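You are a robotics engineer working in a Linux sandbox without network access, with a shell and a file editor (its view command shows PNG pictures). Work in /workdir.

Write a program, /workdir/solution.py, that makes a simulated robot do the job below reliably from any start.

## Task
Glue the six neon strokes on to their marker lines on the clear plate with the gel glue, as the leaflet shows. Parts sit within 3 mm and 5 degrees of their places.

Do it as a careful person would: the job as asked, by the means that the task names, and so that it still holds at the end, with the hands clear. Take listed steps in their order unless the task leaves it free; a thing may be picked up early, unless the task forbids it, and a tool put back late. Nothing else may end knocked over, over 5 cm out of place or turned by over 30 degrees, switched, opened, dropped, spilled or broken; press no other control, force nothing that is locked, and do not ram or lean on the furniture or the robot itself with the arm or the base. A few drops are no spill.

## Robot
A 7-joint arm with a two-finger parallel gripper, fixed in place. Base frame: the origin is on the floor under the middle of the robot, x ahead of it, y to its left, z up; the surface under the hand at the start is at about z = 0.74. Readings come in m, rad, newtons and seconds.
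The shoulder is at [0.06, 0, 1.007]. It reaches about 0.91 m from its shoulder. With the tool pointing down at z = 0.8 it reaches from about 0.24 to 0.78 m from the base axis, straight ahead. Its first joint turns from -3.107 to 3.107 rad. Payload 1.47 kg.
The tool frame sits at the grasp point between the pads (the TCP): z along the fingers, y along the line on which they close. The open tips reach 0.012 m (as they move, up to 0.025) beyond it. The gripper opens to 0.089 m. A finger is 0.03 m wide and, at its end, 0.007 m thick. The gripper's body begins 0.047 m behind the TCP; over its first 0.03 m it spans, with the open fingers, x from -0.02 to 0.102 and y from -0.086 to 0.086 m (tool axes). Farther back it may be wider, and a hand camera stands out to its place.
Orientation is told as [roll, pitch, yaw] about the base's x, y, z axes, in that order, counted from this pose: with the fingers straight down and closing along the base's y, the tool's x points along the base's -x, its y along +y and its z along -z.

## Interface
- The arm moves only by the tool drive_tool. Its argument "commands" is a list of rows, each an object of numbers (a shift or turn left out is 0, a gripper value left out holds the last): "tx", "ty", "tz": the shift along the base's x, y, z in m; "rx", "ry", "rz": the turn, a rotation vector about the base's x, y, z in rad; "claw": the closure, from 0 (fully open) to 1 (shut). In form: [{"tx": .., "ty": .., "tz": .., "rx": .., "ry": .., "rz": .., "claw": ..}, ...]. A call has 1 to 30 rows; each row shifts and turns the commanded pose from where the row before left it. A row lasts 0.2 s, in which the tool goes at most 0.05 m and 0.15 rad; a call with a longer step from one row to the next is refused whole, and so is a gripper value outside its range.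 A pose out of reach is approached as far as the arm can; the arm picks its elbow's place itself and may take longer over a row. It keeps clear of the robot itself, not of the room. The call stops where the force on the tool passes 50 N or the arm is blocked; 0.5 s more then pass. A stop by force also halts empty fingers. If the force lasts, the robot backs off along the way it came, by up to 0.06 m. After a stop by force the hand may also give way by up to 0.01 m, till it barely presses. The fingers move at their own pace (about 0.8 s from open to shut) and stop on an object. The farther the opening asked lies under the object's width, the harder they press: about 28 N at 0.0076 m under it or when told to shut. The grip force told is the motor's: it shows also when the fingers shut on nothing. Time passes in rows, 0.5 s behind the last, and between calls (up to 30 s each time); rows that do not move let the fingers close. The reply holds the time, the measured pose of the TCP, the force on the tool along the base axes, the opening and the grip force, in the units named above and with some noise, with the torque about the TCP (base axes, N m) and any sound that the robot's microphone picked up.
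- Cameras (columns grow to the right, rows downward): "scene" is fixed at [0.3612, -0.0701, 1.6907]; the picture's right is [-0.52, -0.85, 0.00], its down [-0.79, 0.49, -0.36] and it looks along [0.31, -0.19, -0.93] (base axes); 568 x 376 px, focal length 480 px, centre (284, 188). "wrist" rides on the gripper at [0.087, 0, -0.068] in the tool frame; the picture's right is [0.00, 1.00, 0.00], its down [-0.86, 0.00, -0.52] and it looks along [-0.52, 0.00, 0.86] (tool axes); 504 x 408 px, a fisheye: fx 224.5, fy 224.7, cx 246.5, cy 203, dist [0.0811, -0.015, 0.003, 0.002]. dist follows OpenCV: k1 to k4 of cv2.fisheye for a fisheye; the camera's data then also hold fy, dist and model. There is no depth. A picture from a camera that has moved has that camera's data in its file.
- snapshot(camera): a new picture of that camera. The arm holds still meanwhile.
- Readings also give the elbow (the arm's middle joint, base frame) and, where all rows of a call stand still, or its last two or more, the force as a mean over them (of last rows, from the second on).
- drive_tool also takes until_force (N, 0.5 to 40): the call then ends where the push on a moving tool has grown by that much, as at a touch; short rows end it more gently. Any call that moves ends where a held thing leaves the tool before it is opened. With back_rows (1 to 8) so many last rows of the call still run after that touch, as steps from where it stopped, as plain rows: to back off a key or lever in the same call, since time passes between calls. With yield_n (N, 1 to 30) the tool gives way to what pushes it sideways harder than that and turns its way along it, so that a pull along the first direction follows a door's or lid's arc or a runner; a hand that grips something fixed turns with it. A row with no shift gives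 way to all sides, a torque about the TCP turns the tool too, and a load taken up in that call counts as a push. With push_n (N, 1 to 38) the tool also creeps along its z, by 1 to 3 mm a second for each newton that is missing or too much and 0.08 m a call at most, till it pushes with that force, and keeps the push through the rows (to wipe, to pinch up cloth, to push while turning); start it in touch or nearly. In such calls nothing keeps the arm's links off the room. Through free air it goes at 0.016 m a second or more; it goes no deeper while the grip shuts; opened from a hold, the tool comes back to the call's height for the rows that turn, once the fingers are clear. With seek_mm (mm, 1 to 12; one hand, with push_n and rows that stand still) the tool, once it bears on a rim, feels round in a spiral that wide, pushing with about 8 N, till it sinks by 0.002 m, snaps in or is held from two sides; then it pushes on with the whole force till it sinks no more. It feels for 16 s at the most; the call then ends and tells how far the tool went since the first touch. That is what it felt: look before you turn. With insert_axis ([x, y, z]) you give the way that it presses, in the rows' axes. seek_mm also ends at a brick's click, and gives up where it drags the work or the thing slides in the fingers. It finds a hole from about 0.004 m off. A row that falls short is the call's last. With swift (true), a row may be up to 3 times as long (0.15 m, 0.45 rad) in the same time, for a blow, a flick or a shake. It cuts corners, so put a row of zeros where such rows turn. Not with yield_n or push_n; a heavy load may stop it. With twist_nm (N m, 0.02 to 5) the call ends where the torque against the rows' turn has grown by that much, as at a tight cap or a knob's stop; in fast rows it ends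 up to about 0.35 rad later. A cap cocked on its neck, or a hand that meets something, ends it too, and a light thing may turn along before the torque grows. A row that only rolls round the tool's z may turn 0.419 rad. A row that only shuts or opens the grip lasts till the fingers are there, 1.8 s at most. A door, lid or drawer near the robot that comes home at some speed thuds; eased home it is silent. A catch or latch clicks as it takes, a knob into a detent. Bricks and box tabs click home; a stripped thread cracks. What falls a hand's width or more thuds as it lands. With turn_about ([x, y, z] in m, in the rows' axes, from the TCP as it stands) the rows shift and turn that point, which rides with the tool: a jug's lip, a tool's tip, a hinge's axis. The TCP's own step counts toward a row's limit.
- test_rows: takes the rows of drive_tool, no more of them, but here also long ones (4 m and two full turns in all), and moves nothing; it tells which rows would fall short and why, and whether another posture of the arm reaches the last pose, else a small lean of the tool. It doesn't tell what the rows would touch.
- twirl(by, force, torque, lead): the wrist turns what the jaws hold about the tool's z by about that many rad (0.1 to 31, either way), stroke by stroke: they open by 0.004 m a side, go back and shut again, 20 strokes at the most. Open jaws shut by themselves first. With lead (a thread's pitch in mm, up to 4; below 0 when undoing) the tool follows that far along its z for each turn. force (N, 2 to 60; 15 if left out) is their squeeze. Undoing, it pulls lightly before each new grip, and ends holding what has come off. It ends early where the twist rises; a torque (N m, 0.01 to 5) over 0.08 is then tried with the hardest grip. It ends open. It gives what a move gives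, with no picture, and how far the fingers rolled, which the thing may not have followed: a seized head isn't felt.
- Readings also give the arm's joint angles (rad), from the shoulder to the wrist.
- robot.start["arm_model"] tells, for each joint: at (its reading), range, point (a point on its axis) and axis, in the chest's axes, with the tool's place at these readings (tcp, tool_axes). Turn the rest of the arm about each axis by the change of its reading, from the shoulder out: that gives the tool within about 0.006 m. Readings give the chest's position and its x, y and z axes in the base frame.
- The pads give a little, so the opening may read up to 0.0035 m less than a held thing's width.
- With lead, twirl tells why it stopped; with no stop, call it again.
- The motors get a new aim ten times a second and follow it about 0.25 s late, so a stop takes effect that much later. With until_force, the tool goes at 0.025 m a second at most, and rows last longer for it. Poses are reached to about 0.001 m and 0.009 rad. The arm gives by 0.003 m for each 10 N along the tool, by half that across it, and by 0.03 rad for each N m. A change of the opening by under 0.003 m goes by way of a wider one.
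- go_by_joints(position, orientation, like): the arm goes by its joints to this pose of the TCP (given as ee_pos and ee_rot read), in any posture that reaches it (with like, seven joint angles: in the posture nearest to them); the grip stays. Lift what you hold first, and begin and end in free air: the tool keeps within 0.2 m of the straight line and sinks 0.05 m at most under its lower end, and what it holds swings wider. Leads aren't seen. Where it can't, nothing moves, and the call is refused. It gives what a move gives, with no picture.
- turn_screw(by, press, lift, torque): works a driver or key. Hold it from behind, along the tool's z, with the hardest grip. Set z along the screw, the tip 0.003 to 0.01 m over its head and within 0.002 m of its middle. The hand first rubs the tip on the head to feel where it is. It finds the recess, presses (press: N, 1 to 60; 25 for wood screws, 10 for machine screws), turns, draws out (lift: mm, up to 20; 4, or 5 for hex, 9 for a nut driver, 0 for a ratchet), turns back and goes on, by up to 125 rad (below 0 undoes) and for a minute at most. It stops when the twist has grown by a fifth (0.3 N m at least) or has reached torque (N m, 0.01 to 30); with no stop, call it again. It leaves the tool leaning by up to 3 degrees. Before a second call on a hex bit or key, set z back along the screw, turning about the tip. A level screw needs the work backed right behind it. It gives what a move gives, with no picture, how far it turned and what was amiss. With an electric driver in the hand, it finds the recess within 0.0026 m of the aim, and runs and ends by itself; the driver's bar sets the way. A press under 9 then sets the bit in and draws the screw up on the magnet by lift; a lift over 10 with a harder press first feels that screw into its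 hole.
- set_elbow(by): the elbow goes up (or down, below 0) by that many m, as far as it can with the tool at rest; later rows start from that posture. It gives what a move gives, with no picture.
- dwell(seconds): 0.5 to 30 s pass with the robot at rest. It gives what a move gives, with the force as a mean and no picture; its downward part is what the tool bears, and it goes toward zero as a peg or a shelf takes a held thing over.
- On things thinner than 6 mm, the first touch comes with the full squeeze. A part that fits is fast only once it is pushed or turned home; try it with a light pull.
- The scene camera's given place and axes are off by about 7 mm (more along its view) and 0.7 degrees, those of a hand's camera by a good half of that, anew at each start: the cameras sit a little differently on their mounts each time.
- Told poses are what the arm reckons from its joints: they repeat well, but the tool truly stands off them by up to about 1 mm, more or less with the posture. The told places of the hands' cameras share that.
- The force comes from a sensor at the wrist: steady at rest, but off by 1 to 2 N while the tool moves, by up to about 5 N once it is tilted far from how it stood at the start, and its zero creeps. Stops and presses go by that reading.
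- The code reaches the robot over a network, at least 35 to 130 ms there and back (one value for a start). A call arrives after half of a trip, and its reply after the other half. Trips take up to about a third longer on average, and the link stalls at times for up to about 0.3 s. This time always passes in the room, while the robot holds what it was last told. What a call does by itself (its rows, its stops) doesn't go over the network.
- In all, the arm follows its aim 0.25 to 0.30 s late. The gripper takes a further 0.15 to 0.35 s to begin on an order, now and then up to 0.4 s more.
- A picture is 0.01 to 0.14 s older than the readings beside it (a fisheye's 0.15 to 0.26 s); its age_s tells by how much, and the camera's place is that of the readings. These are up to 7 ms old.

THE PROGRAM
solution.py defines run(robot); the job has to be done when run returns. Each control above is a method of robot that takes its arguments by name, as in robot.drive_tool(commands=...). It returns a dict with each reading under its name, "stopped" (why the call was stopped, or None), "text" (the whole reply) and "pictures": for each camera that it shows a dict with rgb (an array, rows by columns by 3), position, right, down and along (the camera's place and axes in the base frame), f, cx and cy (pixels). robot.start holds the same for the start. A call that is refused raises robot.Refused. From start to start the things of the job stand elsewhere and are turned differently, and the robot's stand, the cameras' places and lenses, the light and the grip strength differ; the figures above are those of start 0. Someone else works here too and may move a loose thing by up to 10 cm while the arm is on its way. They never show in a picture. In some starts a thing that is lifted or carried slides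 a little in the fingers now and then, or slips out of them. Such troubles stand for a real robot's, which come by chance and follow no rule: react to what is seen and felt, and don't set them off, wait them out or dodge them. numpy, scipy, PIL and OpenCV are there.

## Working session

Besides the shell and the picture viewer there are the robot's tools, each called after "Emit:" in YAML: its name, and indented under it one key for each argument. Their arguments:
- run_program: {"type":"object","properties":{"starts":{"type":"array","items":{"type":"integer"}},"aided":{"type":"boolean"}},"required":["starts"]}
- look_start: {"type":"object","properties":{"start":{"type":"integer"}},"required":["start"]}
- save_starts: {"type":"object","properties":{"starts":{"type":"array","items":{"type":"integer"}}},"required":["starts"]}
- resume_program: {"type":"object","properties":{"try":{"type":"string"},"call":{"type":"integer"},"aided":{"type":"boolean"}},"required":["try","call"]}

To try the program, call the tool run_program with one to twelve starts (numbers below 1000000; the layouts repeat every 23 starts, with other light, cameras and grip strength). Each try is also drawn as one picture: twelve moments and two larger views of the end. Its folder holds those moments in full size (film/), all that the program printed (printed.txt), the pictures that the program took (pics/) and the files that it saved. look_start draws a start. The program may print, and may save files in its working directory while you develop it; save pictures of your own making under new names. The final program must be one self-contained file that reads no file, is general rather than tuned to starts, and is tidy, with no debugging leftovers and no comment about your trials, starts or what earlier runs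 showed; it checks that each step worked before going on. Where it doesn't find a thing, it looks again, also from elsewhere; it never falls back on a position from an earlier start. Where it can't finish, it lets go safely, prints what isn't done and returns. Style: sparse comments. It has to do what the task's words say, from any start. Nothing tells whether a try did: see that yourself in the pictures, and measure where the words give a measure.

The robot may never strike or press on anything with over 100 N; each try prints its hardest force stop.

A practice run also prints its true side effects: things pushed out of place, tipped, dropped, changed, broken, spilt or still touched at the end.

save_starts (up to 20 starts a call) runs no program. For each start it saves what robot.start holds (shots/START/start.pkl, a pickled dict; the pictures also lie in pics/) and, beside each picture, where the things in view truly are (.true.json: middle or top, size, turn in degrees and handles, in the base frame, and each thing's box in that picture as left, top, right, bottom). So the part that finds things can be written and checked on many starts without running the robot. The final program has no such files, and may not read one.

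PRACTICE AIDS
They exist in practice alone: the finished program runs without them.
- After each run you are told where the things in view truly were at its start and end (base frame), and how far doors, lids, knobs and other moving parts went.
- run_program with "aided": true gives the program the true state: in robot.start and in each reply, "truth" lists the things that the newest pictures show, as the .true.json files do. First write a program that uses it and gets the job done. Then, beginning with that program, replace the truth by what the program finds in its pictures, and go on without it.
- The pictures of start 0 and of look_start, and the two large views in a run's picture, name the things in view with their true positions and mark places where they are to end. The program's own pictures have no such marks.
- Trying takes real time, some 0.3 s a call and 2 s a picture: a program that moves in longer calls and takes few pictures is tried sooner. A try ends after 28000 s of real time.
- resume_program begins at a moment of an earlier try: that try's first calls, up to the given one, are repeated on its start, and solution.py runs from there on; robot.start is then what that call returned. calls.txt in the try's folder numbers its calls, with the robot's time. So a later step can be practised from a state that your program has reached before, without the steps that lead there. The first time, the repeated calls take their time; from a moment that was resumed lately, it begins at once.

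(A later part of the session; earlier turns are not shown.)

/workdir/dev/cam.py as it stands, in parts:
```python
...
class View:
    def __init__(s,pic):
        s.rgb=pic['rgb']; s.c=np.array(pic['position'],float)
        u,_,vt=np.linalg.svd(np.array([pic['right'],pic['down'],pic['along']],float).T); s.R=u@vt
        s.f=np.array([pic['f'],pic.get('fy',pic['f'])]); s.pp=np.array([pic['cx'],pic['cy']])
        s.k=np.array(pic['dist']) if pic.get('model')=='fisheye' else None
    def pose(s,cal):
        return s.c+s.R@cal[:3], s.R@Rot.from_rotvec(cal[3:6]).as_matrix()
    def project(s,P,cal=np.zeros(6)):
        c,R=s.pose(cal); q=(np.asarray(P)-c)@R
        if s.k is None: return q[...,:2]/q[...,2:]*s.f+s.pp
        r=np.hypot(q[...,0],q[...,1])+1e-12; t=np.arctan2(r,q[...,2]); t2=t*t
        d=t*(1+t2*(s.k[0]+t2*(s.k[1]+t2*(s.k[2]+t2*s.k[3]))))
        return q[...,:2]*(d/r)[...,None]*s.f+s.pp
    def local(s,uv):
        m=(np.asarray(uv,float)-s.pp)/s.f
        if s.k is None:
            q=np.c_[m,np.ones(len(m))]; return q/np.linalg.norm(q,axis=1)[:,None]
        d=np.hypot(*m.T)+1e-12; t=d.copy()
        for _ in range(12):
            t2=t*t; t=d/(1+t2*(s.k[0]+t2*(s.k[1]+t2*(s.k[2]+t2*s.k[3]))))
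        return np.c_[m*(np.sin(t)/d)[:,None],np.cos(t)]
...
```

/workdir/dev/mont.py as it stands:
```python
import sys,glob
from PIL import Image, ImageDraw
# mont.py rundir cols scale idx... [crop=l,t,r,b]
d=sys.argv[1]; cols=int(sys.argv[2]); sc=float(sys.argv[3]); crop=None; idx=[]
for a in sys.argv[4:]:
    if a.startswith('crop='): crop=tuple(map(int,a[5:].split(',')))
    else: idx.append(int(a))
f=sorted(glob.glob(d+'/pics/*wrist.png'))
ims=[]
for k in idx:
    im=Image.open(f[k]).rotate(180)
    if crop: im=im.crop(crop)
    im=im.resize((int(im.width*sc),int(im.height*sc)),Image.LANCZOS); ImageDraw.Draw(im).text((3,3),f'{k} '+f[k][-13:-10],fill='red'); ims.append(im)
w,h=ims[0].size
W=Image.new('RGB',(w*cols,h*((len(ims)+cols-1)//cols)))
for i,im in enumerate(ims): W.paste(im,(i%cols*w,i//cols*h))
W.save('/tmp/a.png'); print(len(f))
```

View /tmp/a.png

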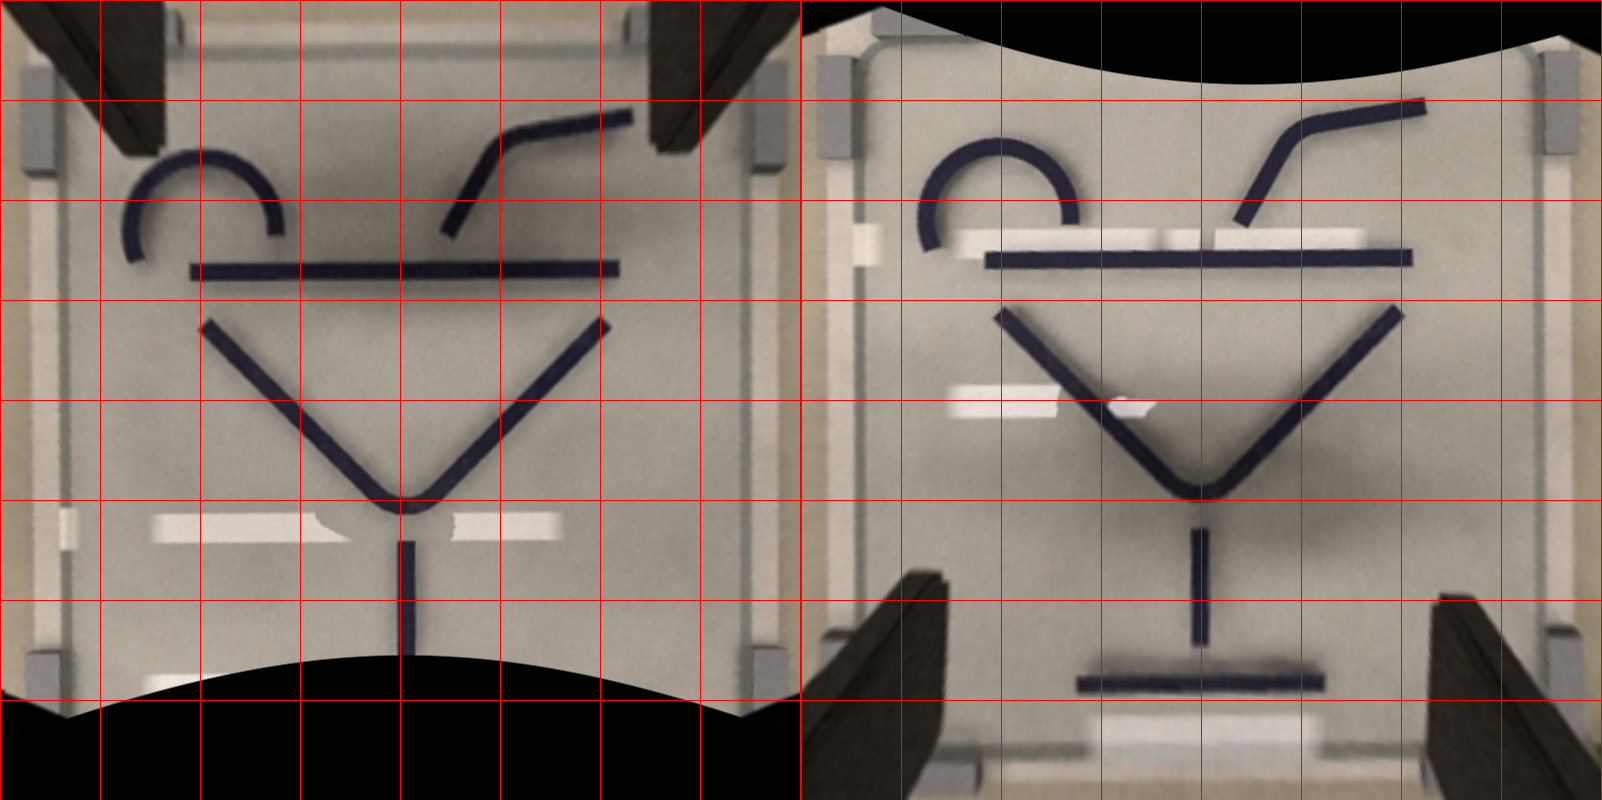

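```bash
cd /workdir; cat > dev/t2.py <<'E'
import pickle,sys; sys.path.insert(0,'dev')
from cam import *
from scipy.optimize import least_squares
from scipy.ndimage import map_coordinates
np.set_printoptions(precision=2,suppress=True,linewidth=150)
def bent(a,b,c,r):
    a,b,c=map(np.array,(a,b,c)); u=(a-b)/np.linalg.norm(a-b); v=(c-b)/np.linalg.norm(c-b)
    h=np.arccos(u@v)/2; m=b+(u+v)/np.linalg.norm(u+v)*r/np.sin(h)
    p,q=b+u*r/np.tan(h)-m,b+v*r/np.tan(h)-m
    t0=np.arctan2(p[1],p[0]); dt=np.arctan2(p[0]*q[1]-p[1]*q[0],p@q); t=t0+dt*np.linspace(0,1,7)
    return np.vstack([a,m+r*np.c_[np.cos(t),np.sin(t)],c])
def arc(cx,cy,r,a0,a1):
    t=np.radians(np.linspace(a0,a1,25)); return np.c_[cx+r*np.cos(t),cy+r*np.sin(t)]
g0=np.array([58,26,-32,12, 62,41, -38,-72, 36,-84, -59,53,21,-5,205, 12,52,28,80,66,86,12.])
def lines(g):
    return [x/1000 for x in [bent((-g[0],g[1]),(0,g[2]),(g[0],g[1]),g[3]),np.array([[-g[4],g[5]],[g[4],g[5]]]),np.array([[0,g[6]],[0,g[7]]]),np.array([[-g[8],g[9]],[g[8],g[9]]]),arc(*g[10:15]),bent(g[15:17],g[17:19],g[19:21],g[21])]]
def along(L,fr):
    s=np.r_[0,np.cumsum(np.linalg.norm(np.diff(L,axis=0),axis=1))]
    f=lambda q:np.c_[np.interp(q,s,L[:,0]),np.interp(q,s,L[:,1])]
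    q=fr*s[-1]; t=f(q+5e-4)-f(q-5e-4); return f(q),t/np.linalg.norm(t,axis=1)[:,None]
N=[36,28,8,16,18,18]
def probes(g):
    P=[];D=[];E=[]
    for L,n in zip(lines(g),N):
        p,t=along(L,(np.arange(n)+1)/(n+1)); P.append(p); D.append(t[:,::-1]*[1,-1]); E+= [0]*n
        p,t=along(L,np.array([0,1.])); P.append(p); D.append(t*[[-1],[1]]); E+=[1,1]
    return np.vstack(P),np.vstack(D),np.array(E,bool)
def rot2(a): return np.array([[np.cos(a),-np.sin(a)],[np.sin(a),np.cos(a)]])
def measure(v,pl,cal,g):
    P,D,E=probes(g); s=np.arange(-8,8.01,.25)/1000
    W=(P[:,None]+D[:,None]*s[None,:,None])@rot2(pl[3]).T+pl[:2]
    W=np.dstack([W,np.full(W.shape[:2],pl[2])]); uv=v.project(W,cal)
    I=map_coordinates(v.rgb[...,1].astype(float),[uv[...,1],uv[...,0]],order=1)
    out=[]
    for i in range(len(P)):
        p=I[i]; 
        if E[i]:
            lo=np.median(p[:12]); hi=np.median(p[-20:-8])
            if lo>.5*hi or p[-20:-8].min()<.8*hi: continue
            th=(lo+hi)/2; k=np.argmax(p>th)
            if k<8: continue
            x=k-(p[k]-th)/(p[k]-p[k-1])
        else:
            k=np.argmin(p[12:-12])+12; lo=p[k]; l,r=p[:k].max(),p[k:].max()
            if lo>.5*min(l,r) or min(l,r)<.7*max(l,r): continue
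            th=(lo+min(l,r))/2; a=k-np.argmax(p[k::-1]>th); b=k+np.argmax(p[k:]>th)
            xa=a+(p[a]-th)/(p[a]-p[a+1]); xb=b-(p[b]-th)/(p[b]-p[b-1])
            if not 14<xb-xa<26: continue
            x=(xa+xb)/2
        out.append((i,np.interp(x,np.arange(len(s)),uv[i,:,0]),np.interp(x,np.arange(len(s)),uv[i,:,1])))
    out=np.array(out); return out[:,0].astype(int),v.local(out[:,1:])
def res(v,m,pl,cal,PD):
    c,R=v.pose(cal); d=m[1]@R.T; q=(c+d*((pl[2]-c[2])/d[:,2:]))[:,:2]
    q=(q-pl[:2])@rot2(pl[3]); return ((q-PD[0][m[0]])*PD[1][m[0]]).sum(1)*1000
if __name__=='__main__':
    L=pickle.load(open('runs/007_start0/log.pkl','rb'))
    V=[View(l['pic']) for l in L[:10]]
    x=np.r_[np.zeros(6),0,0,0,g0]
    un=lambda x:(np.array([.62+x[6]/1e3,-.28+x[7]/1e3,.747,-np.pi/2+x[8]/1e3]),x[:6]/1000,x[9:])
    for it in range(4):
        M=[measure(v,*un(x)) for v in V]
        def f(x):
            pl,cal,g=un(x); PD=probes(g)
            return np.concatenate([res(v,m,pl,cal,PD) for v,m in zip(V,M)]+[x[7:8]*0.01,x[6:7]*10])
        r=least_squares(f,x,loss='soft_l1',f_scale=.3); x=r.x
        print(x[:9],np.std(r.fun),len(r.fun))
    print(x[9:]); pl,cal,g=un(x)
    for v,m in zip(V,M):
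        r=least_squares(lambda d:res(v,m,pl+d/1000,cal,probes(g)),np.zeros(4),loss='soft_l1',f_scale=.3); print(len(m[0]),r.x,np.std(r.fun))
E
python3 dev/t2.py
```

```text
[ 1.09  0.91  5.81  1.3  -1.06  2.98 -0.   -0.48  2.06] 0.16401540965650724 1158
[ 1.01  0.94  5.69  1.3  -0.58  2.9   0.   -0.48  2.36] 0.15894767824832126 1256
[ 1.01  0.94  5.71  1.35 -0.6   2.93 -0.   -0.48  2.31] 0.15895908792726463 1255
[ 1.01  0.94  5.71  1.36 -0.6   2.93  0.   -0.48  2.31] 0.15897823782638576 1255
[ 57.9   24.62 -33.28  12.    61.95  39.53 -38.45 -72.17  35.91 -83.09 -57.84  51.48  20.9   -4.38 204.77  12.02  49.68  27.92  77.42  65.96  83.52
  14.73]
136 [-0.21 -0.11  0.47  0.18] 0.076263894609935
116 [-0.05  0.03  0.2   0.65] 0.08441618244371858
119 [-0.11  0.01  0.18 -0.28] 0.12607580465899057
135 [-0.12 -0.01  0.32 -0.55] 0.11049778312599016
113 [ 0.05 -0.04 -0.15 -0.02] 0.10772798685672304
128 [ 0.04  0.01 -0.15 -0.35] 0.09454149799244567
124 [-0.35  0.07 -0.41  0.07] 0.1397002538332156
130 [ 0.04 -0.08 -0.13  0.32] 0.0842230963034549
118 [ 0.03 -0.15 -0.33  0.7 ] 0.09835213641805575
134 [-0.04  0.06 -0.09  0.13] 0.07935249629000542/workdir/dev/t2.py:47: RuntimeWarning: invalid value encountered in scalar divide
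  xa=a+(p[a]-th)/(p[a]-p[a+1]); xb=b-(p[b]-th)/(p[b]-p[b-1])
```

```bash
cd /workdir
mkdir -p src; cat > src/10_head.py <<'E'
"""Glue the six neon strokes of the cocktail sign on to their marker lines."""
from dataclasses import dataclass

import cv2
import numpy as np
from scipy.ndimage import map_coordinates
from scipy.optimize import least_squares
from scipy.spatial import cKDTree
from scipy.spatial.transform import Rotation

MM = 0.001
UP = np.array([0.0, 0.0, 1.0])
TABLE_Z = 0.74
PLATE_RISE = 7 * MM
SHOULDER = np.array([0.06, 0.0, 1.007])
MAX_OPENING = 0.0888


class Trouble(Exception):
    """A step did not work."""


# ---------------------------------------------------------------- geometry

def pose(position=(0, 0, 0), rotation=None):
    T = np.eye(4)
    T[:3, 3] = position
    if rotation is not None:
        T[:3, :3] = rotation
    return T


def turn(axis, angle):
    return Rotation.from_euler(axis, angle).as_matrix()


def flat_pose(x, y, z, yaw):
    return pose((x, y, z), turn("z", yaw))


def nudge(v):
    return pose(v[:3], Rotation.from_rotvec(v[3:6]).as_matrix())


def inverse(T):
    return pose(-T[:3, :3].T @ T[:3, 3], T[:3, :3].T)


def apply(T, points):
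    return np.asarray(points) @ T[:3, :3].T + T[:3, 3]


def shifted(T, by):
    return pose(T[:3, 3] + by, T[:3, :3])


def yaw_of(T):
    return np.arctan2(T[1, 0], T[0, 0])


def wrap(angle):
    return (angle + np.pi) % (2 * np.pi) - np.pi


def norm(v):
    return np.linalg.norm(v, axis=-1)


def at_height(xy, z):
    xy = np.asarray(xy, float)
    return np.concatenate([xy, np.broadcast_to(z, xy.shape[:-1])[..., None]], axis=-1)


DOWN = np.diag([-1.0, 1.0, -1.0])


def hand(position, yaw, lean=0.0):
    """Tool pose; the camera looks along yaw, and lean swings the fingertips that way."""
    return pose(position, turn("z", yaw) @ turn("y", -lean) @ DOWN)


def bearing(position):
    return np.arctan2(position[1] - SHOULDER[1], position[0] - SHOULDER[0])


def outward(position):
    a = bearing(position)
    return np.array([np.cos(a), np.sin(a), 0.0])


# ---------------------------------------------------------------- the sign

def arc(centre, radius, angles):
    return np.asarray(centre) + radius * np.c_[np.cos(angles), np.sin(angles)]


def bent(a, b, c, radius):
    a, b, c = (np.array(p, float) for p in (a, b, c))
    u, v = (a - b) / norm(a - b), (c - b) / norm(c - b)
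    half = np.arccos(u @ v) / 2
    centre = b + (u + v) / norm(u + v) * radius / np.sin(half)
    first, last = (np.arctan2(*(b + w * radius / np.tan(half) - centre)[::-1]) for w in (u, v))
    return np.vstack([a, arc(centre, radius, first + wrap(last - first) * np.linspace(0, 1, 6)), c])


HALF_WIDTH, HEIGHT = 4 * MM, 16 * MM


def half_width(z):
    return np.sqrt(np.maximum(HALF_WIDTH ** 2 - np.maximum(z - HEIGHT + HALF_WIDTH, 0) ** 2, 0))


class Stroke:
    """A wall with a round top. Its frame is the plate's, moved to the middle of its foot."""

    def __init__(self, name, colour, line_mm, dots):
        self.name, self.colour = name, colour
        line = np.array(line_mm, float) * MM
        self.runs = np.r_[0, np.cumsum(norm(np.diff(line, axis=0)))]
        self.length = self.runs[-1]
        self.straight = len(line) == 2
        self.line = line
        middle = self.along(np.linspace(0, self.length, 50))[0].mean(0)
        self.line = line - middle
        self.home = pose(at_height(middle, 0))
        self.dots = self.along(np.array(dots) * self.length)[0]
        self.spine = self.along(np.linspace(0, self.length, int(self.length / (2 * MM)) + 1))[0]

    def along(self, s):
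        def point(q):
            return np.stack([np.interp(q, self.runs, self.line[:, k]) for k in (0, 1)], axis=-1)

        tangent = point(s + 1.5 * MM) - point(s - 1.5 * MM)
        return point(s), tangent / norm(tangent)[..., None]

    def skin(self, levels, step=1.5 * MM):
        p, t = self.along(np.linspace(0, self.length, int(self.length / step) + 1))
        n = t[:, ::-1] * [1, -1]
        return np.vstack([at_height(p + side * half_width(z) * n, z) for z in levels for side in (-1, 1)])


CURL_CENTRE = np.array([-58.0, 52.0])
STROKES = [
    Stroke("blue vee", "blue", bent((-58, 25), (0, -33), (58, 25), 12), (0.12, 0.5, 0.88)),
    Stroke("long blue stroke", "blue", [(-62, 40), (62, 40)], (0.15, 0.5, 0.85)),
    Stroke("short green stroke", "green", [(0, -38), (0, -72)], (0.27, 0.73)),
    Stroke("long green stroke", "green", [(-36, -83), (36, -83)], (0.2, 0.8)),
    Stroke("orange curl", "orange", arc(CURL_CENTRE, 21, np.radians(np.linspace(-5, 205, 15))), (0.2, 0.8)),
    Stroke("pink hook", "pink", bent((12, 50), (28, 78), (66, 84), 15), (0.2, 0.8)),
]


E
cat > src/20_view.py <<'E'
# ---------------------------------------------------------------- pictures

class View:
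    """A picture with its camera. mount is the shared correction of that camera's told pose."""

    def __init__(self, picture, mount, tool, opening):
        self.rgb = np.asarray(picture["rgb"])
        u, _, vt = np.linalg.svd(np.array([picture[k] for k in ("right", "down", "along")], float).T)
        self.told = pose(picture["position"], u @ vt)
        self.mount, self.tool, self.opening = mount, tool, opening
        self.focal = np.array([picture["f"], picture.get("fy", picture["f"])], float)
        self.centre = np.array([picture["cx"], picture["cy"]], float)
        self.fisheye = np.array(picture["dist"], float) if picture.get("model") == "fisheye" else None
        self.size = np.array(self.rgb.shape[1::-1])

    @property
    def camera(self):
        return self.told @ nudge(self.mount)

    def _stretch(self, angle):
        return 1 + angle ** 2 * np.polyval(self.fisheye[::-1], angle ** 2)

    def project(self, points):
        q = apply(inverse(self.camera), points)
        if self.fisheye is None:
            return q[..., :2] / np.maximum(q[..., 2:], 1e-3) * self.focal + self.centre
        r = norm(q[..., :2]) + 1e-12
        angle = np.minimum(np.arctan2(r, q[..., 2]), 1.6)
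        return q[..., :2] * (angle * self._stretch(angle) / r)[..., None] * self.focal + self.centre

    def local_rays(self, pixels):
        m = (np.asarray(pixels, float) - self.centre) / self.focal
        r = norm(m) + 1e-12
        angle = np.arctan(r)
        if self.fisheye is not None:
            for _ in range(10):
                angle = r / self._stretch(angle)
        return at_height(m * (np.sin(angle) / r)[..., None], np.cos(angle))

    def rays(self, pixels):
        return self.local_rays(pixels) @ self.camera[:3, :3].T

    def on_level(self, pixels, z):
        origin, d = self.camera[:3, 3], self.rays(pixels)
        return origin + d * ((z - origin[2]) / np.minimum(d[..., 2:], -0.02))

    def sample(self, image, pixels):
        return map_coordinates(image, [pixels[..., 1], pixels[..., 0]], order=1, mode="nearest")

    def warp(self, image, points):
        pixels = self.project(points).astype(np.float32)
        return cv2.remap(image, pixels[..., 0], pixels[..., 1], cv2.INTER_LINEAR)


# ---------------------------------------------------------------- the plate

AREA_LOW, AREA_HIGH = np.array([0.15, -0.8]), np.array([1.1, 0.8])


def area_grid(step, z):
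    x, y = (np.arange(AREA_LOW[k], AREA_HIGH[k], step) for k in (0, 1))
    return at_height(np.stack(np.meshgrid(x, y, indexing="ij"), axis=-1), z)


def spot_plate(view):
    """Match the marker drawing in a picture seen from above; gives (score, x, y, yaw)."""
    step, half = 2 * MM, 62
    grid = area_grid(step, TABLE_Z + PLATE_RISE)
    top = view.warp(view.rgb[..., 1].astype(np.float32), grid) + 4
    ground = cv2.morphologyEx(top, cv2.MORPH_CLOSE, np.ones((7, 7)))
    dark = cv2.GaussianBlur(np.clip(1 - top / ground - 0.1, 0, 0.5), (0, 0), 1.6)
    dark += np.random.default_rng(0).normal(0, 0.01, dark.shape).astype(np.float32)

    def match(yaw, image, corner):
        template = np.zeros((2 * half + 1,) * 2, np.float32)
        for s in STROKES:
            p = apply(flat_pose(0, 0, 0, yaw) @ s.home, at_height(s.line, 0))[:, 1::-1] / step + half
            cv2.polylines(template, [np.int32(p * 16)], False, 1.0, 2, shift=4)
        scores = cv2.matchTemplate(image, cv2.GaussianBlur(template, (0, 0), 1.6), cv2.TM_CCOEFF_NORMED)
        return scores.max(), corner + np.unravel_index(scores.argmax(), scores.shape), yaw

    _, cell, yaw = max((match(a, dark, np.zeros(2, int)) for a in np.radians(np.arange(0, 360, 6))),
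                       key=lambda m: m[0])
    corner = np.maximum(cell - 5, 0)
    patch = dark[corner[0]:cell[0] + 2 * half + 6, corner[1]:cell[1] + 2 * half + 6]
    score, cell, yaw = max((match(yaw + a, patch, corner) for a in np.radians(np.arange(-4, 5))),
                           key=lambda m: m[0])
    return (score, *(AREA_LOW + (cell + half) * step), yaw)


def line_probes(stroke):
    """Points on a marker line, the way to search from each, and which of them are its ends."""
    p, t = stroke.along(np.arange(4 * MM, stroke.length - 3 * MM, 4 * MM))
    ends, out = stroke.along(np.array([0, stroke.length]))
    return (np.vstack([p, ends]) + stroke.home[:2, 3],
            np.vstack([t[:, ::-1] * [1, -1], out * [[-1], [1]]]),
            np.arange(len(p) + 2) >= len(p))


def dark_line_offset(profile, is_end):
    """Index of a dark line's middle, or of its end, in a profile with 0.25 mm steps."""
    if is_end:
        dark, light = np.median(profile[:12]), profile[-20:-8]
        level = (dark + np.median(light)) / 2
        k = np.argmax(profile > level)
        if dark > 0.55 * np.median(light) or light.min() < 0.8 * np.median(light) or k < 8:
            return None
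        return k - (profile[k] - level) / (profile[k] - profile[k - 1])
    k = np.argmin(profile[10:-10]) + 10
    dim, bright = sorted((profile[:k].max(), profile[k:].max()))
    if profile[k] >= 0.55 * dim or dim < 0.7 * bright:
        return None
    level = (profile[k] + dim) / 2
    a, b = k - np.argmax(profile[k::-1] > level), k + np.argmax(profile[k:] > level)
    a = a + (profile[a] - level) / (profile[a] - profile[a + 1])
    b = b - (profile[b] - level) / (profile[b] - profile[b - 1])
    return (a + b) / 2 if 14 < b - a < 28 else None


def line_marks(view, plate, strokes):
    """Where the bare lines show in a picture: plate points, search ways and camera rays."""
    points, ways, is_end = (np.concatenate(a) for a in zip(*map(line_probes, strokes)))
    steps = np.arange(-32, 33) * 0.25 * MM
    pixels = view.project(apply(plate, at_height(points[:, None] + ways[:, None] * steps[:, None], 0)))
    profiles = view.sample(view.rgb[..., 1].astype(float), pixels)
    sharp = norm(pixels[:, -1] - pixels[:, 0]) > 8
    inside = np.all((pixels > 0) & (pixels < view.size - 1), axis=(1, 2))
    found, seen = [], []
    for i in np.flatnonzero(sharp & inside):
        k = dark_line_offset(profiles[i], is_end[i])
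        if k is not None:
            found.append(i)
            seen.append([np.interp(k, np.arange(len(steps)), pixels[i, :, c]) for c in (0, 1)])
    return points[found], ways[found], view.local_rays(np.reshape(seen, (-1, 2)))


def line_misfit(camera, plate, marks):
    points, ways, rays = marks
    T = inverse(plate) @ camera
    d = rays @ T[:3, :3].T
    hit = T[:2, 3] - d[:, :2] * T[2, 3] / d[:, 2:]
    return ((hit - points) * ways).sum(1) / MM


def calibrate(views, plate):
    """Fit the plate's pose and the wrist camera's mount to the lines in several pictures."""
    mount = views[0].mount
    for _ in range(4):
        marks = [line_marks(v, plate, STROKES) for v in views]

        def unpack(x):
            return x[:6], plate @ flat_pose(*x[6:])

        def misfit(x):
            m, p = unpack(x)
            prior = np.r_[m / np.repeat([0.02, 0.04], 3), (p[2, 3] - TABLE_Z - PLATE_RISE) / 0.01]
            return np.concatenate([line_misfit(v.told @ nudge(m), p, k) for v, k in zip(views, marks)] + [prior])

        fit = least_squares(misfit, np.r_[mount, np.zeros(4)], loss="soft_l1", f_scale=0.3, x_scale=MM)
        mount[:], plate = unpack(fit.x)
    good = int((np.abs(fit.fun) < 0.6).sum())
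    return plate, good > 60 * len(views) and good > 0.8 * len(fit.fun)


E
cat > src/50_arm.py <<'E'
# ---------------------------------------------------------------- the arm

def spare_reach(T):
    """How much the arm could still stretch at this tool pose."""
    flange = T[..., :3, 3] - 0.247 * T[..., :3, 2] - SHOULDER
    along = (flange * T[..., :3, 2]).sum(-1)
    across = np.sqrt(np.maximum(norm(flange) ** 2 - along ** 2, 0))
    return 0.649 - np.hypot(along, across - 0.076)


def winding(T):
    """The hand's yaw from straight outward, 0 to 2 pi; the last joint can't pass 0."""
    return (np.arctan2(-T[0, 1], T[1, 1]) - bearing(T[:3, 3] - 0.247 * T[:3, 2])) % (2 * np.pi)


def blend(A, B, share):
    spin = Rotation.from_matrix(B[:3, :3] @ A[:3, :3].T).as_rotvec()
    return pose(A[:3, 3] + share * (B[:3, 3] - A[:3, 3]),
                Rotation.from_rotvec(share * spin).as_matrix() @ A[:3, :3])


def rows_between(A, B, step):
    shift = B[:3, 3] - A[:3, 3]
    spin = Rotation.from_matrix(B[:3, :3] @ A[:3, :3].T).as_rotvec()
    n = int(np.ceil(max(norm(shift) / step, norm(spin) / 0.14, 1e-6)))
    return [dict(zip(("tx", "ty", "tz", "rx", "ry", "rz"), (np.r_[shift, spin] / n).tolist())) for _ in range(n)]


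class Arm:
    def __init__(self, robot):
        self.robot = robot
        self.reading = robot.start
        self.aim = self.tool
        self.mounts = {"wrist": np.zeros(6), "scene": np.zeros(6)}

    @property
    def tool(self):
        return pose(self.reading["ee_pos"], turn("xyz", self.reading["ee_rot"]) @ DOWN)

    @property
    def opening(self):
        return self.reading["opening"]

    @property
    def time(self):
        return self.reading["time_s"]

    def view(self, picture, camera):
        return View(picture, self.mounts[camera], self.tool, self.opening)

    def look(self, camera="wrist"):
        return self.view(self.robot.snapshot(camera=camera)["pictures"][camera], camera)

    def wait(self, seconds):
        self.reading = self.robot.dwell(seconds=seconds)
        return np.array(self.reading["mean force"])

    def follow(self, poses, step=0.04, **options):
        """Drive through the poses; tells whether the arm got through without a stop."""
        rows = [r for A, B in zip([self.aim] + poses, poses) for r in rows_between(A, B, step)]
        self.aim = poses[-1]
        for k in range(0, len(rows), 30):
            self.reading = self.robot.drive_tool(commands=rows[k:k + 30], **options)
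            if self.reading["stopped"]:
                break
        off = inverse(self.aim) @ self.tool
        turned = Rotation.from_matrix(off[:3, :3]).magnitude() > 0.03
        failed = bool(self.reading["stopped"]) or turned or norm(off[:3, 3]) > 4 * MM
        if failed:
            self.aim = self.tool if turned else pose(self.tool[:3, 3], self.aim[:3, :3])
        return not failed

    def shift(self, by, step=0.02, **options):
        return self.follow([shifted(self.aim, by)], step, **options)

    def settle(self, point, goal, axes=(1, 1, 1)):
        """Trim the aim until this point of the tool frame stands at the goal."""
        for _ in range(3):
            error = (goal - apply(self.tool, point)) * axes
            if norm(error) < 0.4 * MM:
                break
            self.shift(0.8 * error)

    def fingers(self, opening):
        claw = float(np.clip(1 - opening / MAX_OPENING, 0, 1))
        self.reading = self.robot.drive_tool(commands=[{"claw": claw}])


E
cat > dev/exp_bond.py <<'E'
import pickle
def run(robot):
    a=Arm(robot)
    def go(T,step=0.04):
        ok=a.follow([T],step)
        if not ok: print('fail',a.reading['stopped'],a.tool[:3,3],T[:3,3])
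    def swing(T):
        A=a.aim; w0,w1=winding(A),winding(T); b0,b1=bearing(A[:3,3]),bearing(T[:3,3])
        l0=np.arcsin(-A[2,0]);l1=np.arcsin(-T[2,0])
        ps=[]
        for u in np.linspace(0,1,12)[1:-1]:
            p=A[:3,3]*(1-u)+T[:3,3]*u
            ps.append(hand(p,bearing(p)+w0*(1-u)+w1*u,l0*(1-u)+l1*u))
        if not a.follow(ps+[T]): print('swing fail',a.reading['stopped'])
    P=flat_pose(.62,-.28,.747,-np.pi/2)
    a.fingers(0.05)
    B=hand([.735,-.475,.83],-0.3,0.65)
    go(shifted(B,0.075*UP)); go(B,0.01); a.settle([0,0,0],B[:3,3]); a.fingers(0.019); tip=apply(inverse(a.tool),[.735,-.475,.752])
    go(shifted(B,0.075*UP),0.01)
    for s in STROKES[1:4]:
        d=apply(P@s.home,at_height(s.dots[:1] if s is STROKES[2] else s.dots,0))
        for p in d:
            T=hand([0,0,0],bearing(p)+0.3,0.65); T=shifted(T,p+0.006*UP-apply(T,tip))
            go(shifted(T,0.03*UP)); go(T); a.settle(tip,p+0.006*UP); a.shift(-0.01*UP,0.001,until_force=2); print('dot',s.name,a.time,apply(a.tool,tip)-p,a.reading['joint angles']); a.shift(0.03*UP)
    a.look()
    go(shifted(B,0.075*UP)); a.settle([0,0,0],B[:3,3]+0.075*UP); a.shift(-0.08*UP,0.004,until_force=3); print('back',a.tool[:3,3]); a.fingers(0.05); a.shift(0.075*UP)
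    for s,c,yaw,off,delay,hold in [(STROKES[1],(.555,-.016),54,0,0,False),(STROKES[2],(.632,-.115),154,0,40,True),(STROKES[3],(.518,-.435),108,0.024,150,False)]:
        for k in range(delay//10): a.wait(10)
        S=flat_pose(*c,.74,np.radians(yaw)); G=hand([off,0,0.0285],np.pi/2 if s is STROKES[2] else 0)
        if s is STROKES[2]: G=hand([0,0,0.0285],np.pi/2)
        T=S@G; go(shifted(a.aim,(0.9-a.aim[2,3])*UP)); swing(shifted(T,0.13*UP)); a.fingers(0.022); go(shifted(T,0.02*UP)); a.settle([0,0,0],T[:3,3]+0.02*UP); go(T,0.005); a.settle([0,0,0],T[:3,3]); a.look()
        a.fingers(0); print(a.opening,a.reading['gripper_force'],a.reading['wrist_force']); a.look(); G=inverse(S)@a.tool
        a.shift(0.13*UP); a.look(); T=P@s.home@G
        swing(shifted(T,0.13*UP)); go(shifted(T,0.006*UP)); a.settle([0,0,0],T[:3,3]+0.006*UP); a.look()
        a.shift(-0.01*UP,0.001,until_force=2); print('placed',s.name,a.time,a.tool[:3,3]-T[:3,3],a.wait(0.5))
        if not hold: a.fingers(0.013)
        a.wait(16); a.look()
        if not hold: a.fingers(0)
        f0=a.wait(0.5); x=a.tool[:3,0]; p0=a.tool[:3,3]
        for k in range(4):
            a.shift(0.0004*x); print('  push',np.round((a.tool[:3,3]-p0)@x*1000,2),np.round(a.wait(0.5)-f0,2))
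        a.shift(-0.0016*x); a.fingers(0.014); a.shift(0.03*UP); a.look()
    a.shift(0.1*UP)
E
cat src/10_head.py src/20_view.py src/50_arm.py dev/exp_bond.py > solution.py
```

```text
(no output)
```

Emit:
run_program:
  starts: [0]

```text
start 0: the program ran to its end; ended at 470 s after 195 calls; force stops 0; side effects: none; picture: runs/008_start0/film.png
truly, at the start (base frame, m): blue neon vee middle [0.751, -0.003, 0.748], turned -22.0 degrees; long blue neon stroke middle [0.555, -0.016, 0.748], turned 54.0 degrees; short green neon stroke middle [0.632, -0.115, 0.748], turned 154.0 degrees; long green neon stroke middle [0.518, -0.435, 0.748], turned 108.0 degrees; orange neon curl middle [0.709, -0.112, 0.748], turned -132.0 degrees; pink neon hook middle [0.55, -0.613, 0.748], turned 150.0 degrees; marked clear plate middle [0.62, -0.28, 0.745], turned -90.0 degrees; gel glue bottle middle [0.735, -0.475, 0.8], turned -90.0 degrees
truly, at the end (base frame, m): blue neon vee middle [0.751, -0.003, 0.748], turned -22.0 degrees; long blue neon stroke middle [0.659, -0.28, 0.755], turned -90.0 degrees; short green neon stroke middle [0.565, -0.28, 0.755], turned -90.0 degrees; long green neon stroke middle [0.537, -0.279, 0.755], turned -91.0 degrees; orange neon curl middle [0.709, -0.112, 0.748], turned -132.0 degrees; pink neon hook middle [0.55, -0.613, 0.748], turned 150.0 degrees; marked clear plate middle [0.62, -0.28, 0.745], turned -90.0 degrees; gel glue bottle middle [0.735, -0.474, 0.8], turned -90.0 degrees; cocktail sign leaflet middle [0.916, -0.281, 0.873], turned -90.0 degrees
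dot long blue stroke 21.1 [ 4.87892380e-04 -4.28311819e-05 -1.98794903e-04] [-0.747, 0.574, 0.442, 2.016, 0.588, -0.031, 2.182]
dot long blue stroke 28.6 [-0.00011535  0.00045888 -0.00019919] [-0.74, 0.602, 0.372, 1.941, 0.609, 0.012, 2.173]
dot long blue stroke 36.7 [-8.31036442e-05  4.66754046e-04 -1.99862515e-04] [-0.721, 0.641, 0.288, 1.85, 0.621, 0.065, 2.182]
dot short green stroke 45.3 [-0.0001649  -0.00062726 -0.00049902] [-1.091, 0.489, 0.709, 2.201, 0.942, -0.134, 1.826]
dot long green stroke 53.7 [-3.13558447e-04 -8.85406828e-05 -4.00283772e-04] [-1.36, 0.511, 1.021, 2.3, 1.175, -0.243, 1.555]
dot long green stroke 61.7 [ 3.31357852e-05  5.32514854e-04 -5.00047139e-04] [-1.248, 0.482, 0.829, 2.229, 1.162, -0.168, 1.602]
back [ 0.7357 -0.4749  0.8302]
0.0079 28.1 [-0.1, 0.2, 0.7]
placed long blue stroke 108.0 [-0.00034668 -0.00032526  0.        ] [0.02 0.13 0.11]
  push 1.1 [ 0.05 -0.01  0.09]
  push 1.0 [ 0.07 -0.11  0.08]
  push 1.0 [ 0.03 -0.17  0.06]
  push 2.4 [-0.06  0.08  0.01]
0.0079 27.8 [0.1, -0.1, 0.3]
placed short green stroke 214.8 [ 0.00012245 -0.00076408 -0.0001    ] [0.15 0.2  0.45]
  push 0.7 [ 0.07  0.   -0.08]
  push 0.7 [ 0.11  0.   -0.06]
  push 0.7 [ 0.08 -0.02 -0.05]
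  push 2.1 [-0.13 -0.1  -0.22]
0.0079 27.8 [0.2, -0.3, 0.2]
placed long green stroke 435.6 [-2.42523358e-04 -3.21220103e-04 -1.00000000e-04] [ 0.14 -0.1   0.2 ]
  push 0.91 [ 0.08 -0.07 -0.01]
  push 0.81 [ 0.1  -0.11 -0.03]
  push 1.5 [-0.07 -0.1   0.08]
  push 2.4 [-0.04 -0.13  0.  ]
```

```bash
cd /workdir; python3 dev/mont.py runs/008_start0 4 1.6 1 2 3 4 5 6 7 11 12 13 17 19 crop=140,110,380,330
```

```text
20
```

View /tmp/a.png

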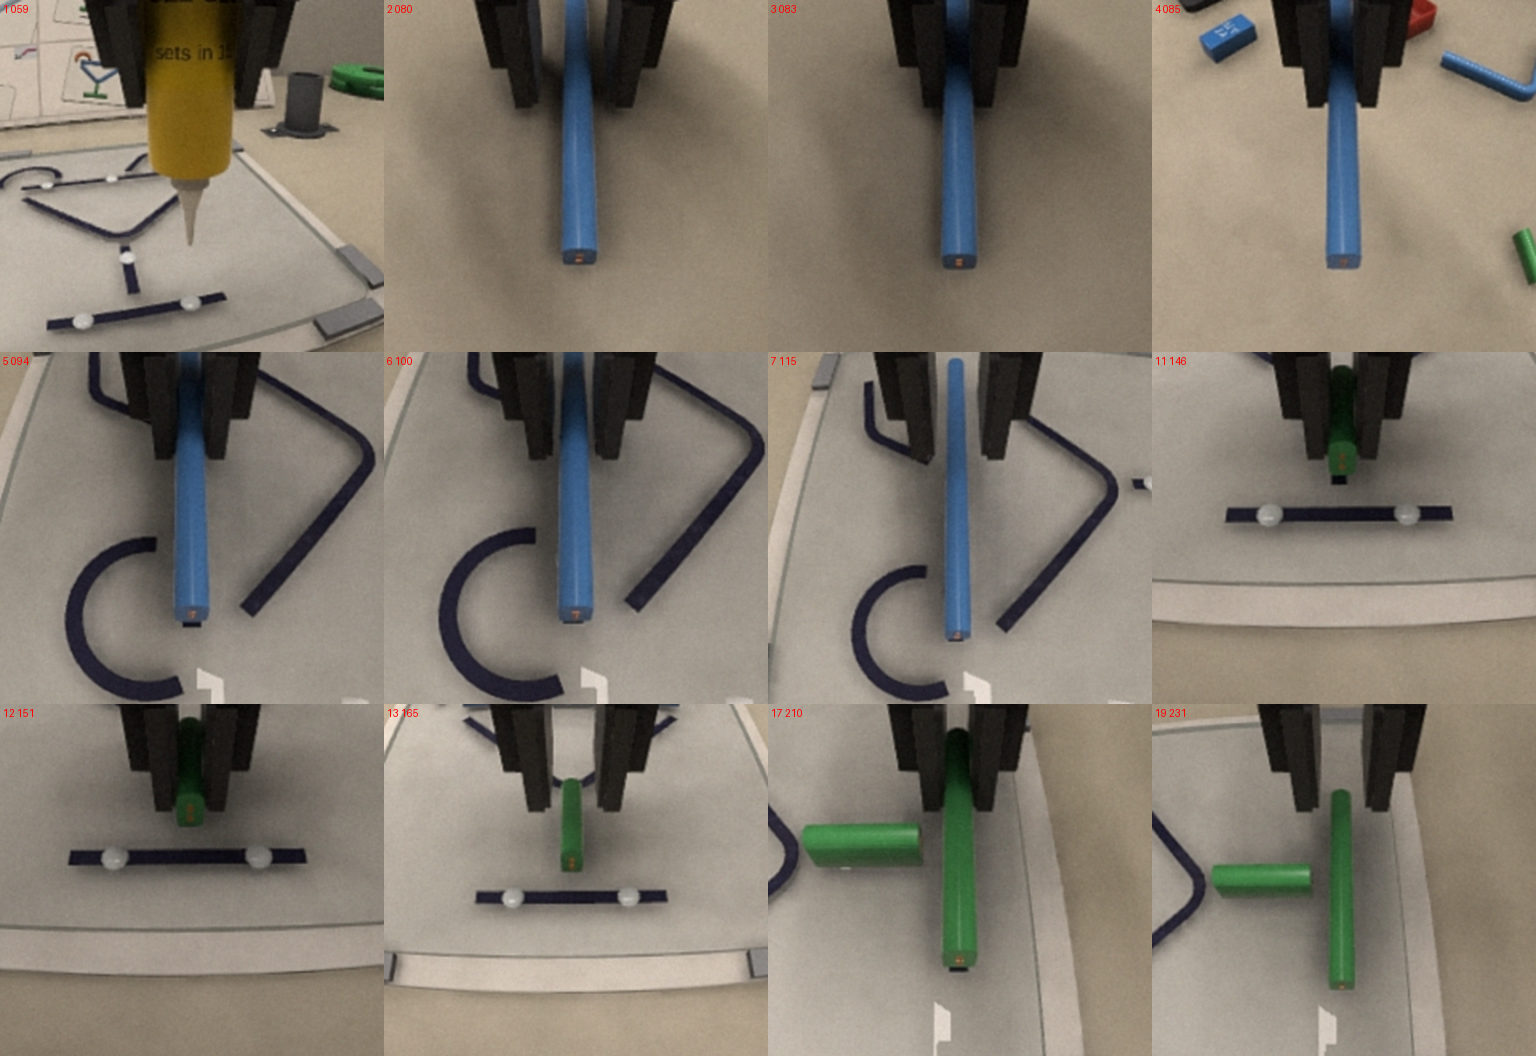

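```bash
cd /workdir; awk '$2>100 && $2<135' runs/008_start0/calls.txt; cat > dev/exp_bond2.py <<'E'
def run(robot):
    a=Arm(robot)
    def test():
        f0=a.wait(0.5); x=a.tool[:3,0]; p0=a.tool[:3,3]
        for k in range(3):
            a.shift(0.0006*x); print('  push',np.round((a.tool[:3,3]-p0)@x*1000,2),np.round(a.wait(0.5)-f0,2))
        a.shift(-0.0018*x); print('  back',np.round((a.tool[:3,3]-p0)@x*1000,2),np.round(a.wait(0.5)-f0,2))
    print(a.time,a.opening,a.tool[:3,3])
    a.shift(-0.001*UP); print(a.wait(1),a.tool[:3,3])
    for k in range(4): print(a.wait(5))
    a.shift(0.0007*UP)
    test()
    a.fingers(0.014); a.wait(30); a.fingers(0); test()
    f0=a.wait(0.5)
    for k in range(5):
        a.shift(0.0006*UP); print('  pull',a.tool[2,3],np.round(a.wait(0.5)-f0,2))
    print(a.reading['text'])
E
cat src/10_head.py src/20_view.py src/50_arm.py dev/exp_bond2.py > solution.py
```

```text
71 100.2 s drive_tool
72 101.4 s drive_tool
73 103.0 s drive_tool
74 103.8 s drive_tool
75 104.7 s drive_tool
76 105.5 s drive_tool
77 105.6 s snapshot
78 108.0 s drive_tool
79 109.1 s dwell
80 110.3 s drive_tool
81 126.9 s dwell
82 127.0 s snapshot
83 128.3 s drive_tool
84 129.4 s dwell
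85 130.2 s drive_tool
86 131.3 s dwell
87 132.2 s drive_tool
88 133.3 s dwell
89 134.1 s drive_tool
```

Emit:
resume_program:
  try: "008_start0"
  call: 79
  aided: true

```text
start 0: the program ran to its end; ended at 196 s after 39 calls; force stops 0; side effects: cocktail rim is still touched; picture: runs/009_start0/film.png
truly, at the start (base frame, m): blue neon vee middle [0.751, -0.003, 0.748], turned -22.0 degrees; long blue neon stroke middle [0.555, -0.016, 0.748], turned 54.0 degrees; short green neon stroke middle [0.632, -0.115, 0.748], turned 154.0 degrees; long green neon stroke middle [0.518, -0.435, 0.748], turned 108.0 degrees; orange neon curl middle [0.709, -0.112, 0.748], turned -132.0 degrees; pink neon hook middle [0.55, -0.613, 0.748], turned 150.0 degrees; marked clear plate middle [0.62, -0.28, 0.745], turned -90.0 degrees; gel glue bottle middle [0.735, -0.475, 0.8], turned -90.0 degrees
truly, at the end (base frame, m): blue neon vee middle [0.751, -0.003, 0.748], turned -22.0 degrees; long blue neon stroke middle [0.659, -0.28, 0.758], turned -90.0 degrees; short green neon stroke middle [0.632, -0.115, 0.748], turned 154.0 degrees; long green neon stroke middle [0.518, -0.435, 0.748], turned 108.0 degrees; orange neon curl middle [0.709, -0.112, 0.748], turned -132.0 degrees; pink neon hook middle [0.55, -0.613, 0.748], turned 150.0 degrees; marked clear plate middle [0.62, -0.28, 0.745], turned -90.0 degrees; gel glue bottle middle [0.735, -0.474, 0.8], turned -90.0 degrees; cocktail sign leaflet middle [0.916, -0.281, 0.873], turned -90.0 degrees; scrap tray middle [0.695, 0.135, 0.752], turned -90.0 degrees
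109.1 0.0079 [ 0.6594 -0.2812  0.7756]
[0.14 0.13 2.41] [ 0.6595 -0.2812  0.7755]
[0.21 0.12 2.83]
[0.02 0.16 2.91]
[0.06 0.1  2.93]
[0.13 0.03 3.  ]
  push 0.8 [-0.23  0.09 -0.64]
  push 0.7 [-0.19  0.14 -0.73]
  push 2.2 [-0.24  0.13 -0.83]
  back 0.6 [-0.06  0.05 -0.8 ]
  push 0.91 [ 0.01  0.21 -0.05]
  push 0.71 [ 0.05  0.08 -0.05]
  push 2.6 [-0.01  0.23 -0.07]
  back 0.2 [-0.01  0.   -0.03]
  pull 0.7755 [ 0.03  0.05 -0.02]
  pull 0.7764 [-0.02  0.01 -0.3 ]
  pull 0.7764 [-0.11 -0.02 -0.29]
  pull 0.7775 [ 0.02  0.1  -0.33]
  pull 0.7785 [ 0.14  0.02 -0.39]
time_s: 196.4
ee_pos: [0.6593, -0.2811, 0.7783]
ee_rot: [-0.002, -0.002, -1.578]
wrist_force: [0.2, 0.1, -0.1]
mean force: [0.26, -0.01, -0.15]
torque: [-0.02, 0.02, 0.0]
opening: 0.0079
gripper_force: 27.7
joint angles: [-0.728, 0.934, 0.442, 1.274, -0.415, 1.023, -1.792]
elbow: [0.2721, -0.1591, 1.1429]
chest position: [-0.0, 0.0001, 1.0072]
chest axes: [[1.0, 0.0, 0.0], [0.0, 1.0, 0.0], [0.0, 0.0, 1.0]]
```

```bash
cd /workdir; cat > dev/exp_bond3.py <<'E'
PLAN=[(2,0,True),(1,0,False),(3,25,False)]
def run(robot):
    a=Arm(robot)
    def go(T,step=0.04):
        ok=a.follow([T],step)
        if not ok: print('fail',a.reading['stopped'],a.tool[:3,3],T[:3,3])
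    def swing(T,then=[]):
        A=a.aim; w0,w1=winding(A),winding(T)
        l0=np.arcsin(-A[2,0]);l1=np.arcsin(-T[2,0])
        ps=[]
        n=int(max(abs(w1-w0)/.4,norm(A[:3,3]-T[:3,3])/.14))+2
        for u in np.linspace(0,1,n)[1:-1]:
            p=A[:3,3]*(1-u)+T[:3,3]*u
            ps.append(hand(p,bearing(p)+w0*(1-u)+w1*u,l0*(1-u)+l1*u))
        if not a.follow(ps+[T]+then,0.049): print('swing fail',a.reading['stopped'])
    P=flat_pose(.62,-.28,.747,-np.pi/2)
    B=hand([.735,-.475,.83],-0.3,0.65)
    info={1:((.555,-.016),54,0,0),2:((.632,-.115),154,0,-np.pi/2),3:((.518,-.435),108,0.024,0)}
    for i,delay,hold in PLAN:
        s=STROKES[i]; c,yaw,off,gy=info[i]
        a.fingers(0.05)
        swing(shifted(B,0.075*UP)); go(B,0.01); a.settle([0,0,0],B[:3,3]); a.fingers(0.019); tip=apply(inverse(a.tool),[.735,-.475,.752])
        go(shifted(B,0.075*UP),0.02)
        for p in apply(P@s.home,at_height(s.dots[[0,-1]],0)):
            T=hand([0,0,0],bearing(p)+0.3,0.65); T=shifted(T,p+0.004*UP-apply(T,tip))
            a.follow([shifted(T,0.03*UP),T]); a.shift(-0.01*UP,0.002,until_force=2); print('dot',s.name,a.time,np.round(1000*(apply(a.tool,tip)-p),1)); a.shift(0.03*UP,0.04)
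        a.follow([shifted(B,0.075*UP),shifted(B,0.04*UP)]); a.settle([0,0,0],B[:3,3]+0.04*UP); a.shift(-0.039*UP,0.01); a.fingers(0.034); a.shift(0.075*UP,0.04)
        S=flat_pose(*c,.74,np.radians(yaw)); G=hand([off,0,0.0285],gy)
        T=S@G; swing(shifted(T,0.13*UP),[shifted(T,0.01*UP)]); go(T,0.005)
        a.fingers(0); G=inverse(S)@a.tool
        a.shift(0.05*UP,0.04); T=P@s.home@G
        swing(shifted(T,0.05*UP),[shifted(T,0.006*UP)])
        if delay: a.wait(delay)
        a.shift(-0.01*UP,0.002,until_force=2); print('placed',s.name,a.time,np.round(1000*(a.tool[:3,3]-T[:3,3]),1))
        if not hold: a.fingers(0.013)
        else: a.shift(-0.0008*UP)
        print(a.wait(18)); a.look()
        if not hold: a.fingers(0)
        else: a.shift(0.0008*UP)
        f0=a.wait(0.5); p0=a.tool[:3,3]
        for k in range(3):
            a.shift(0.0008*UP); print('  pull',np.round((a.tool[:3,3]-p0)[2]*1000,2),np.round(a.wait(0.5)-f0,2))
        a.shift(-0.0024*UP); a.fingers(0.014); a.shift(0.03*UP); a.look()
        a.shift(0.1*UP)
E
cat src/10_head.py src/20_view.py src/50_arm.py dev/exp_bond3.py > solution.py
```

```text
(no output)
```

Emit:
run_program:
  starts: [0]
  aided: true

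```text
start 0: the program ran to its end; ended at 253 s after 130 calls; force stops 1, the hardest at 52 N; side effects: none; picture: runs/010_start0/film.png
truly, at the start (base frame, m): blue neon vee middle [0.751, -0.003, 0.748], turned -22.0 degrees; long blue neon stroke middle [0.555, -0.016, 0.748], turned 54.0 degrees; short green neon stroke middle [0.632, -0.115, 0.748], turned 154.0 degrees; long green neon stroke middle [0.518, -0.435, 0.748], turned 108.0 degrees; orange neon curl middle [0.709, -0.112, 0.748], turned -132.0 degrees; pink neon hook middle [0.55, -0.613, 0.748], turned 150.0 degrees; marked clear plate middle [0.62, -0.28, 0.745], turned -90.0 degrees; gel glue bottle middle [0.735, -0.475, 0.8], turned -90.0 degrees
truly, at the end (base frame, m): blue neon vee middle [0.751, -0.003, 0.748], turned -22.0 degrees; long blue neon stroke middle [0.66, -0.281, 0.755], turned -90.0 degrees; short green neon stroke middle [0.565, -0.28, 0.755], turned -90.0 degrees; long green neon stroke middle [0.518, -0.435, 0.748], turned 108.0 degrees; orange neon curl middle [0.709, -0.112, 0.748], turned -132.0 degrees; pink neon hook middle [0.55, -0.613, 0.748], turned 150.0 degrees; gel glue bottle middle [0.803, -0.471, 0.753], turned -25.0 degrees; cocktail sign leaflet middle [0.916, -0.281, 0.873], turned -90.0 degrees; marked clear plate middle [0.62, -0.28, 0.745], turned -90.0 degrees; green neon reel middle [0.895, -0.725, 0.758], turned -84.0 degrees
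dot short green stroke 17.7 [ 0.7 -0.4 -0.3]
dot short green stroke 21.0 [-0.2 -0.8 -0.4]
placed short green stroke 41.7 [-0.   0.3 -0.1]
[-0.11  0.03  2.69]
  pull 0.2 [-0.13  0.01 -1.74]
  pull 0.7 [ 0.02 -0.12 -2.23]
  pull 1.1 [ 0.05 -0.06 -2.35]
swing fail None
fail None [ 0.6272 -0.3519  0.9007] [ 0.735 -0.475  0.83 ]
fail None [ 0.6358 -0.3643  0.8985] [ 0.735 -0.475  0.905]
dot long blue stroke 89.3 [-0.5  1.7 -6.1]
dot long blue stroke 93.7 [-0.2  2.3 -6.5]
placed long blue stroke 121.5 [ 2.1 -1.4 -0.3]
[0.18 0.03 0.37]
  pull 0.7 [ 0.12  0.06 -0.19]
  pull 0.7 [ 0.02  0.08 -0.15]
  pull 2.2 [-0.04  0.07 -0.31]
swing fail None
fail None [ 0.7342 -0.4721  0.83  ] [ 0.735 -0.475  0.83 ]
fail None [ 0.7345 -0.4751  0.8327] [ 0.735 -0.475  0.905]
dot long green stroke 174.8 [ 0.  -0.2 -5.9]
dot long green stroke 178.7 [ 0.2 -0.6 -6.1]
swing fail None
fail None [ 0.7266 -0.4719  0.9074] [ 0.51058359 -0.41217464  0.7685    ]
swing fail None
placed long green stroke 220.9 [ 374.7 -290.6   -0.7]
[ 1.26 -0.86  0.09]
  pull 1.2 [ 0.07  0.03 -0.02]
  pull 2.1 [ 0.05  0.09 -0.06]
  pull 2.1 [-0.02  0.11 -0.05]
```

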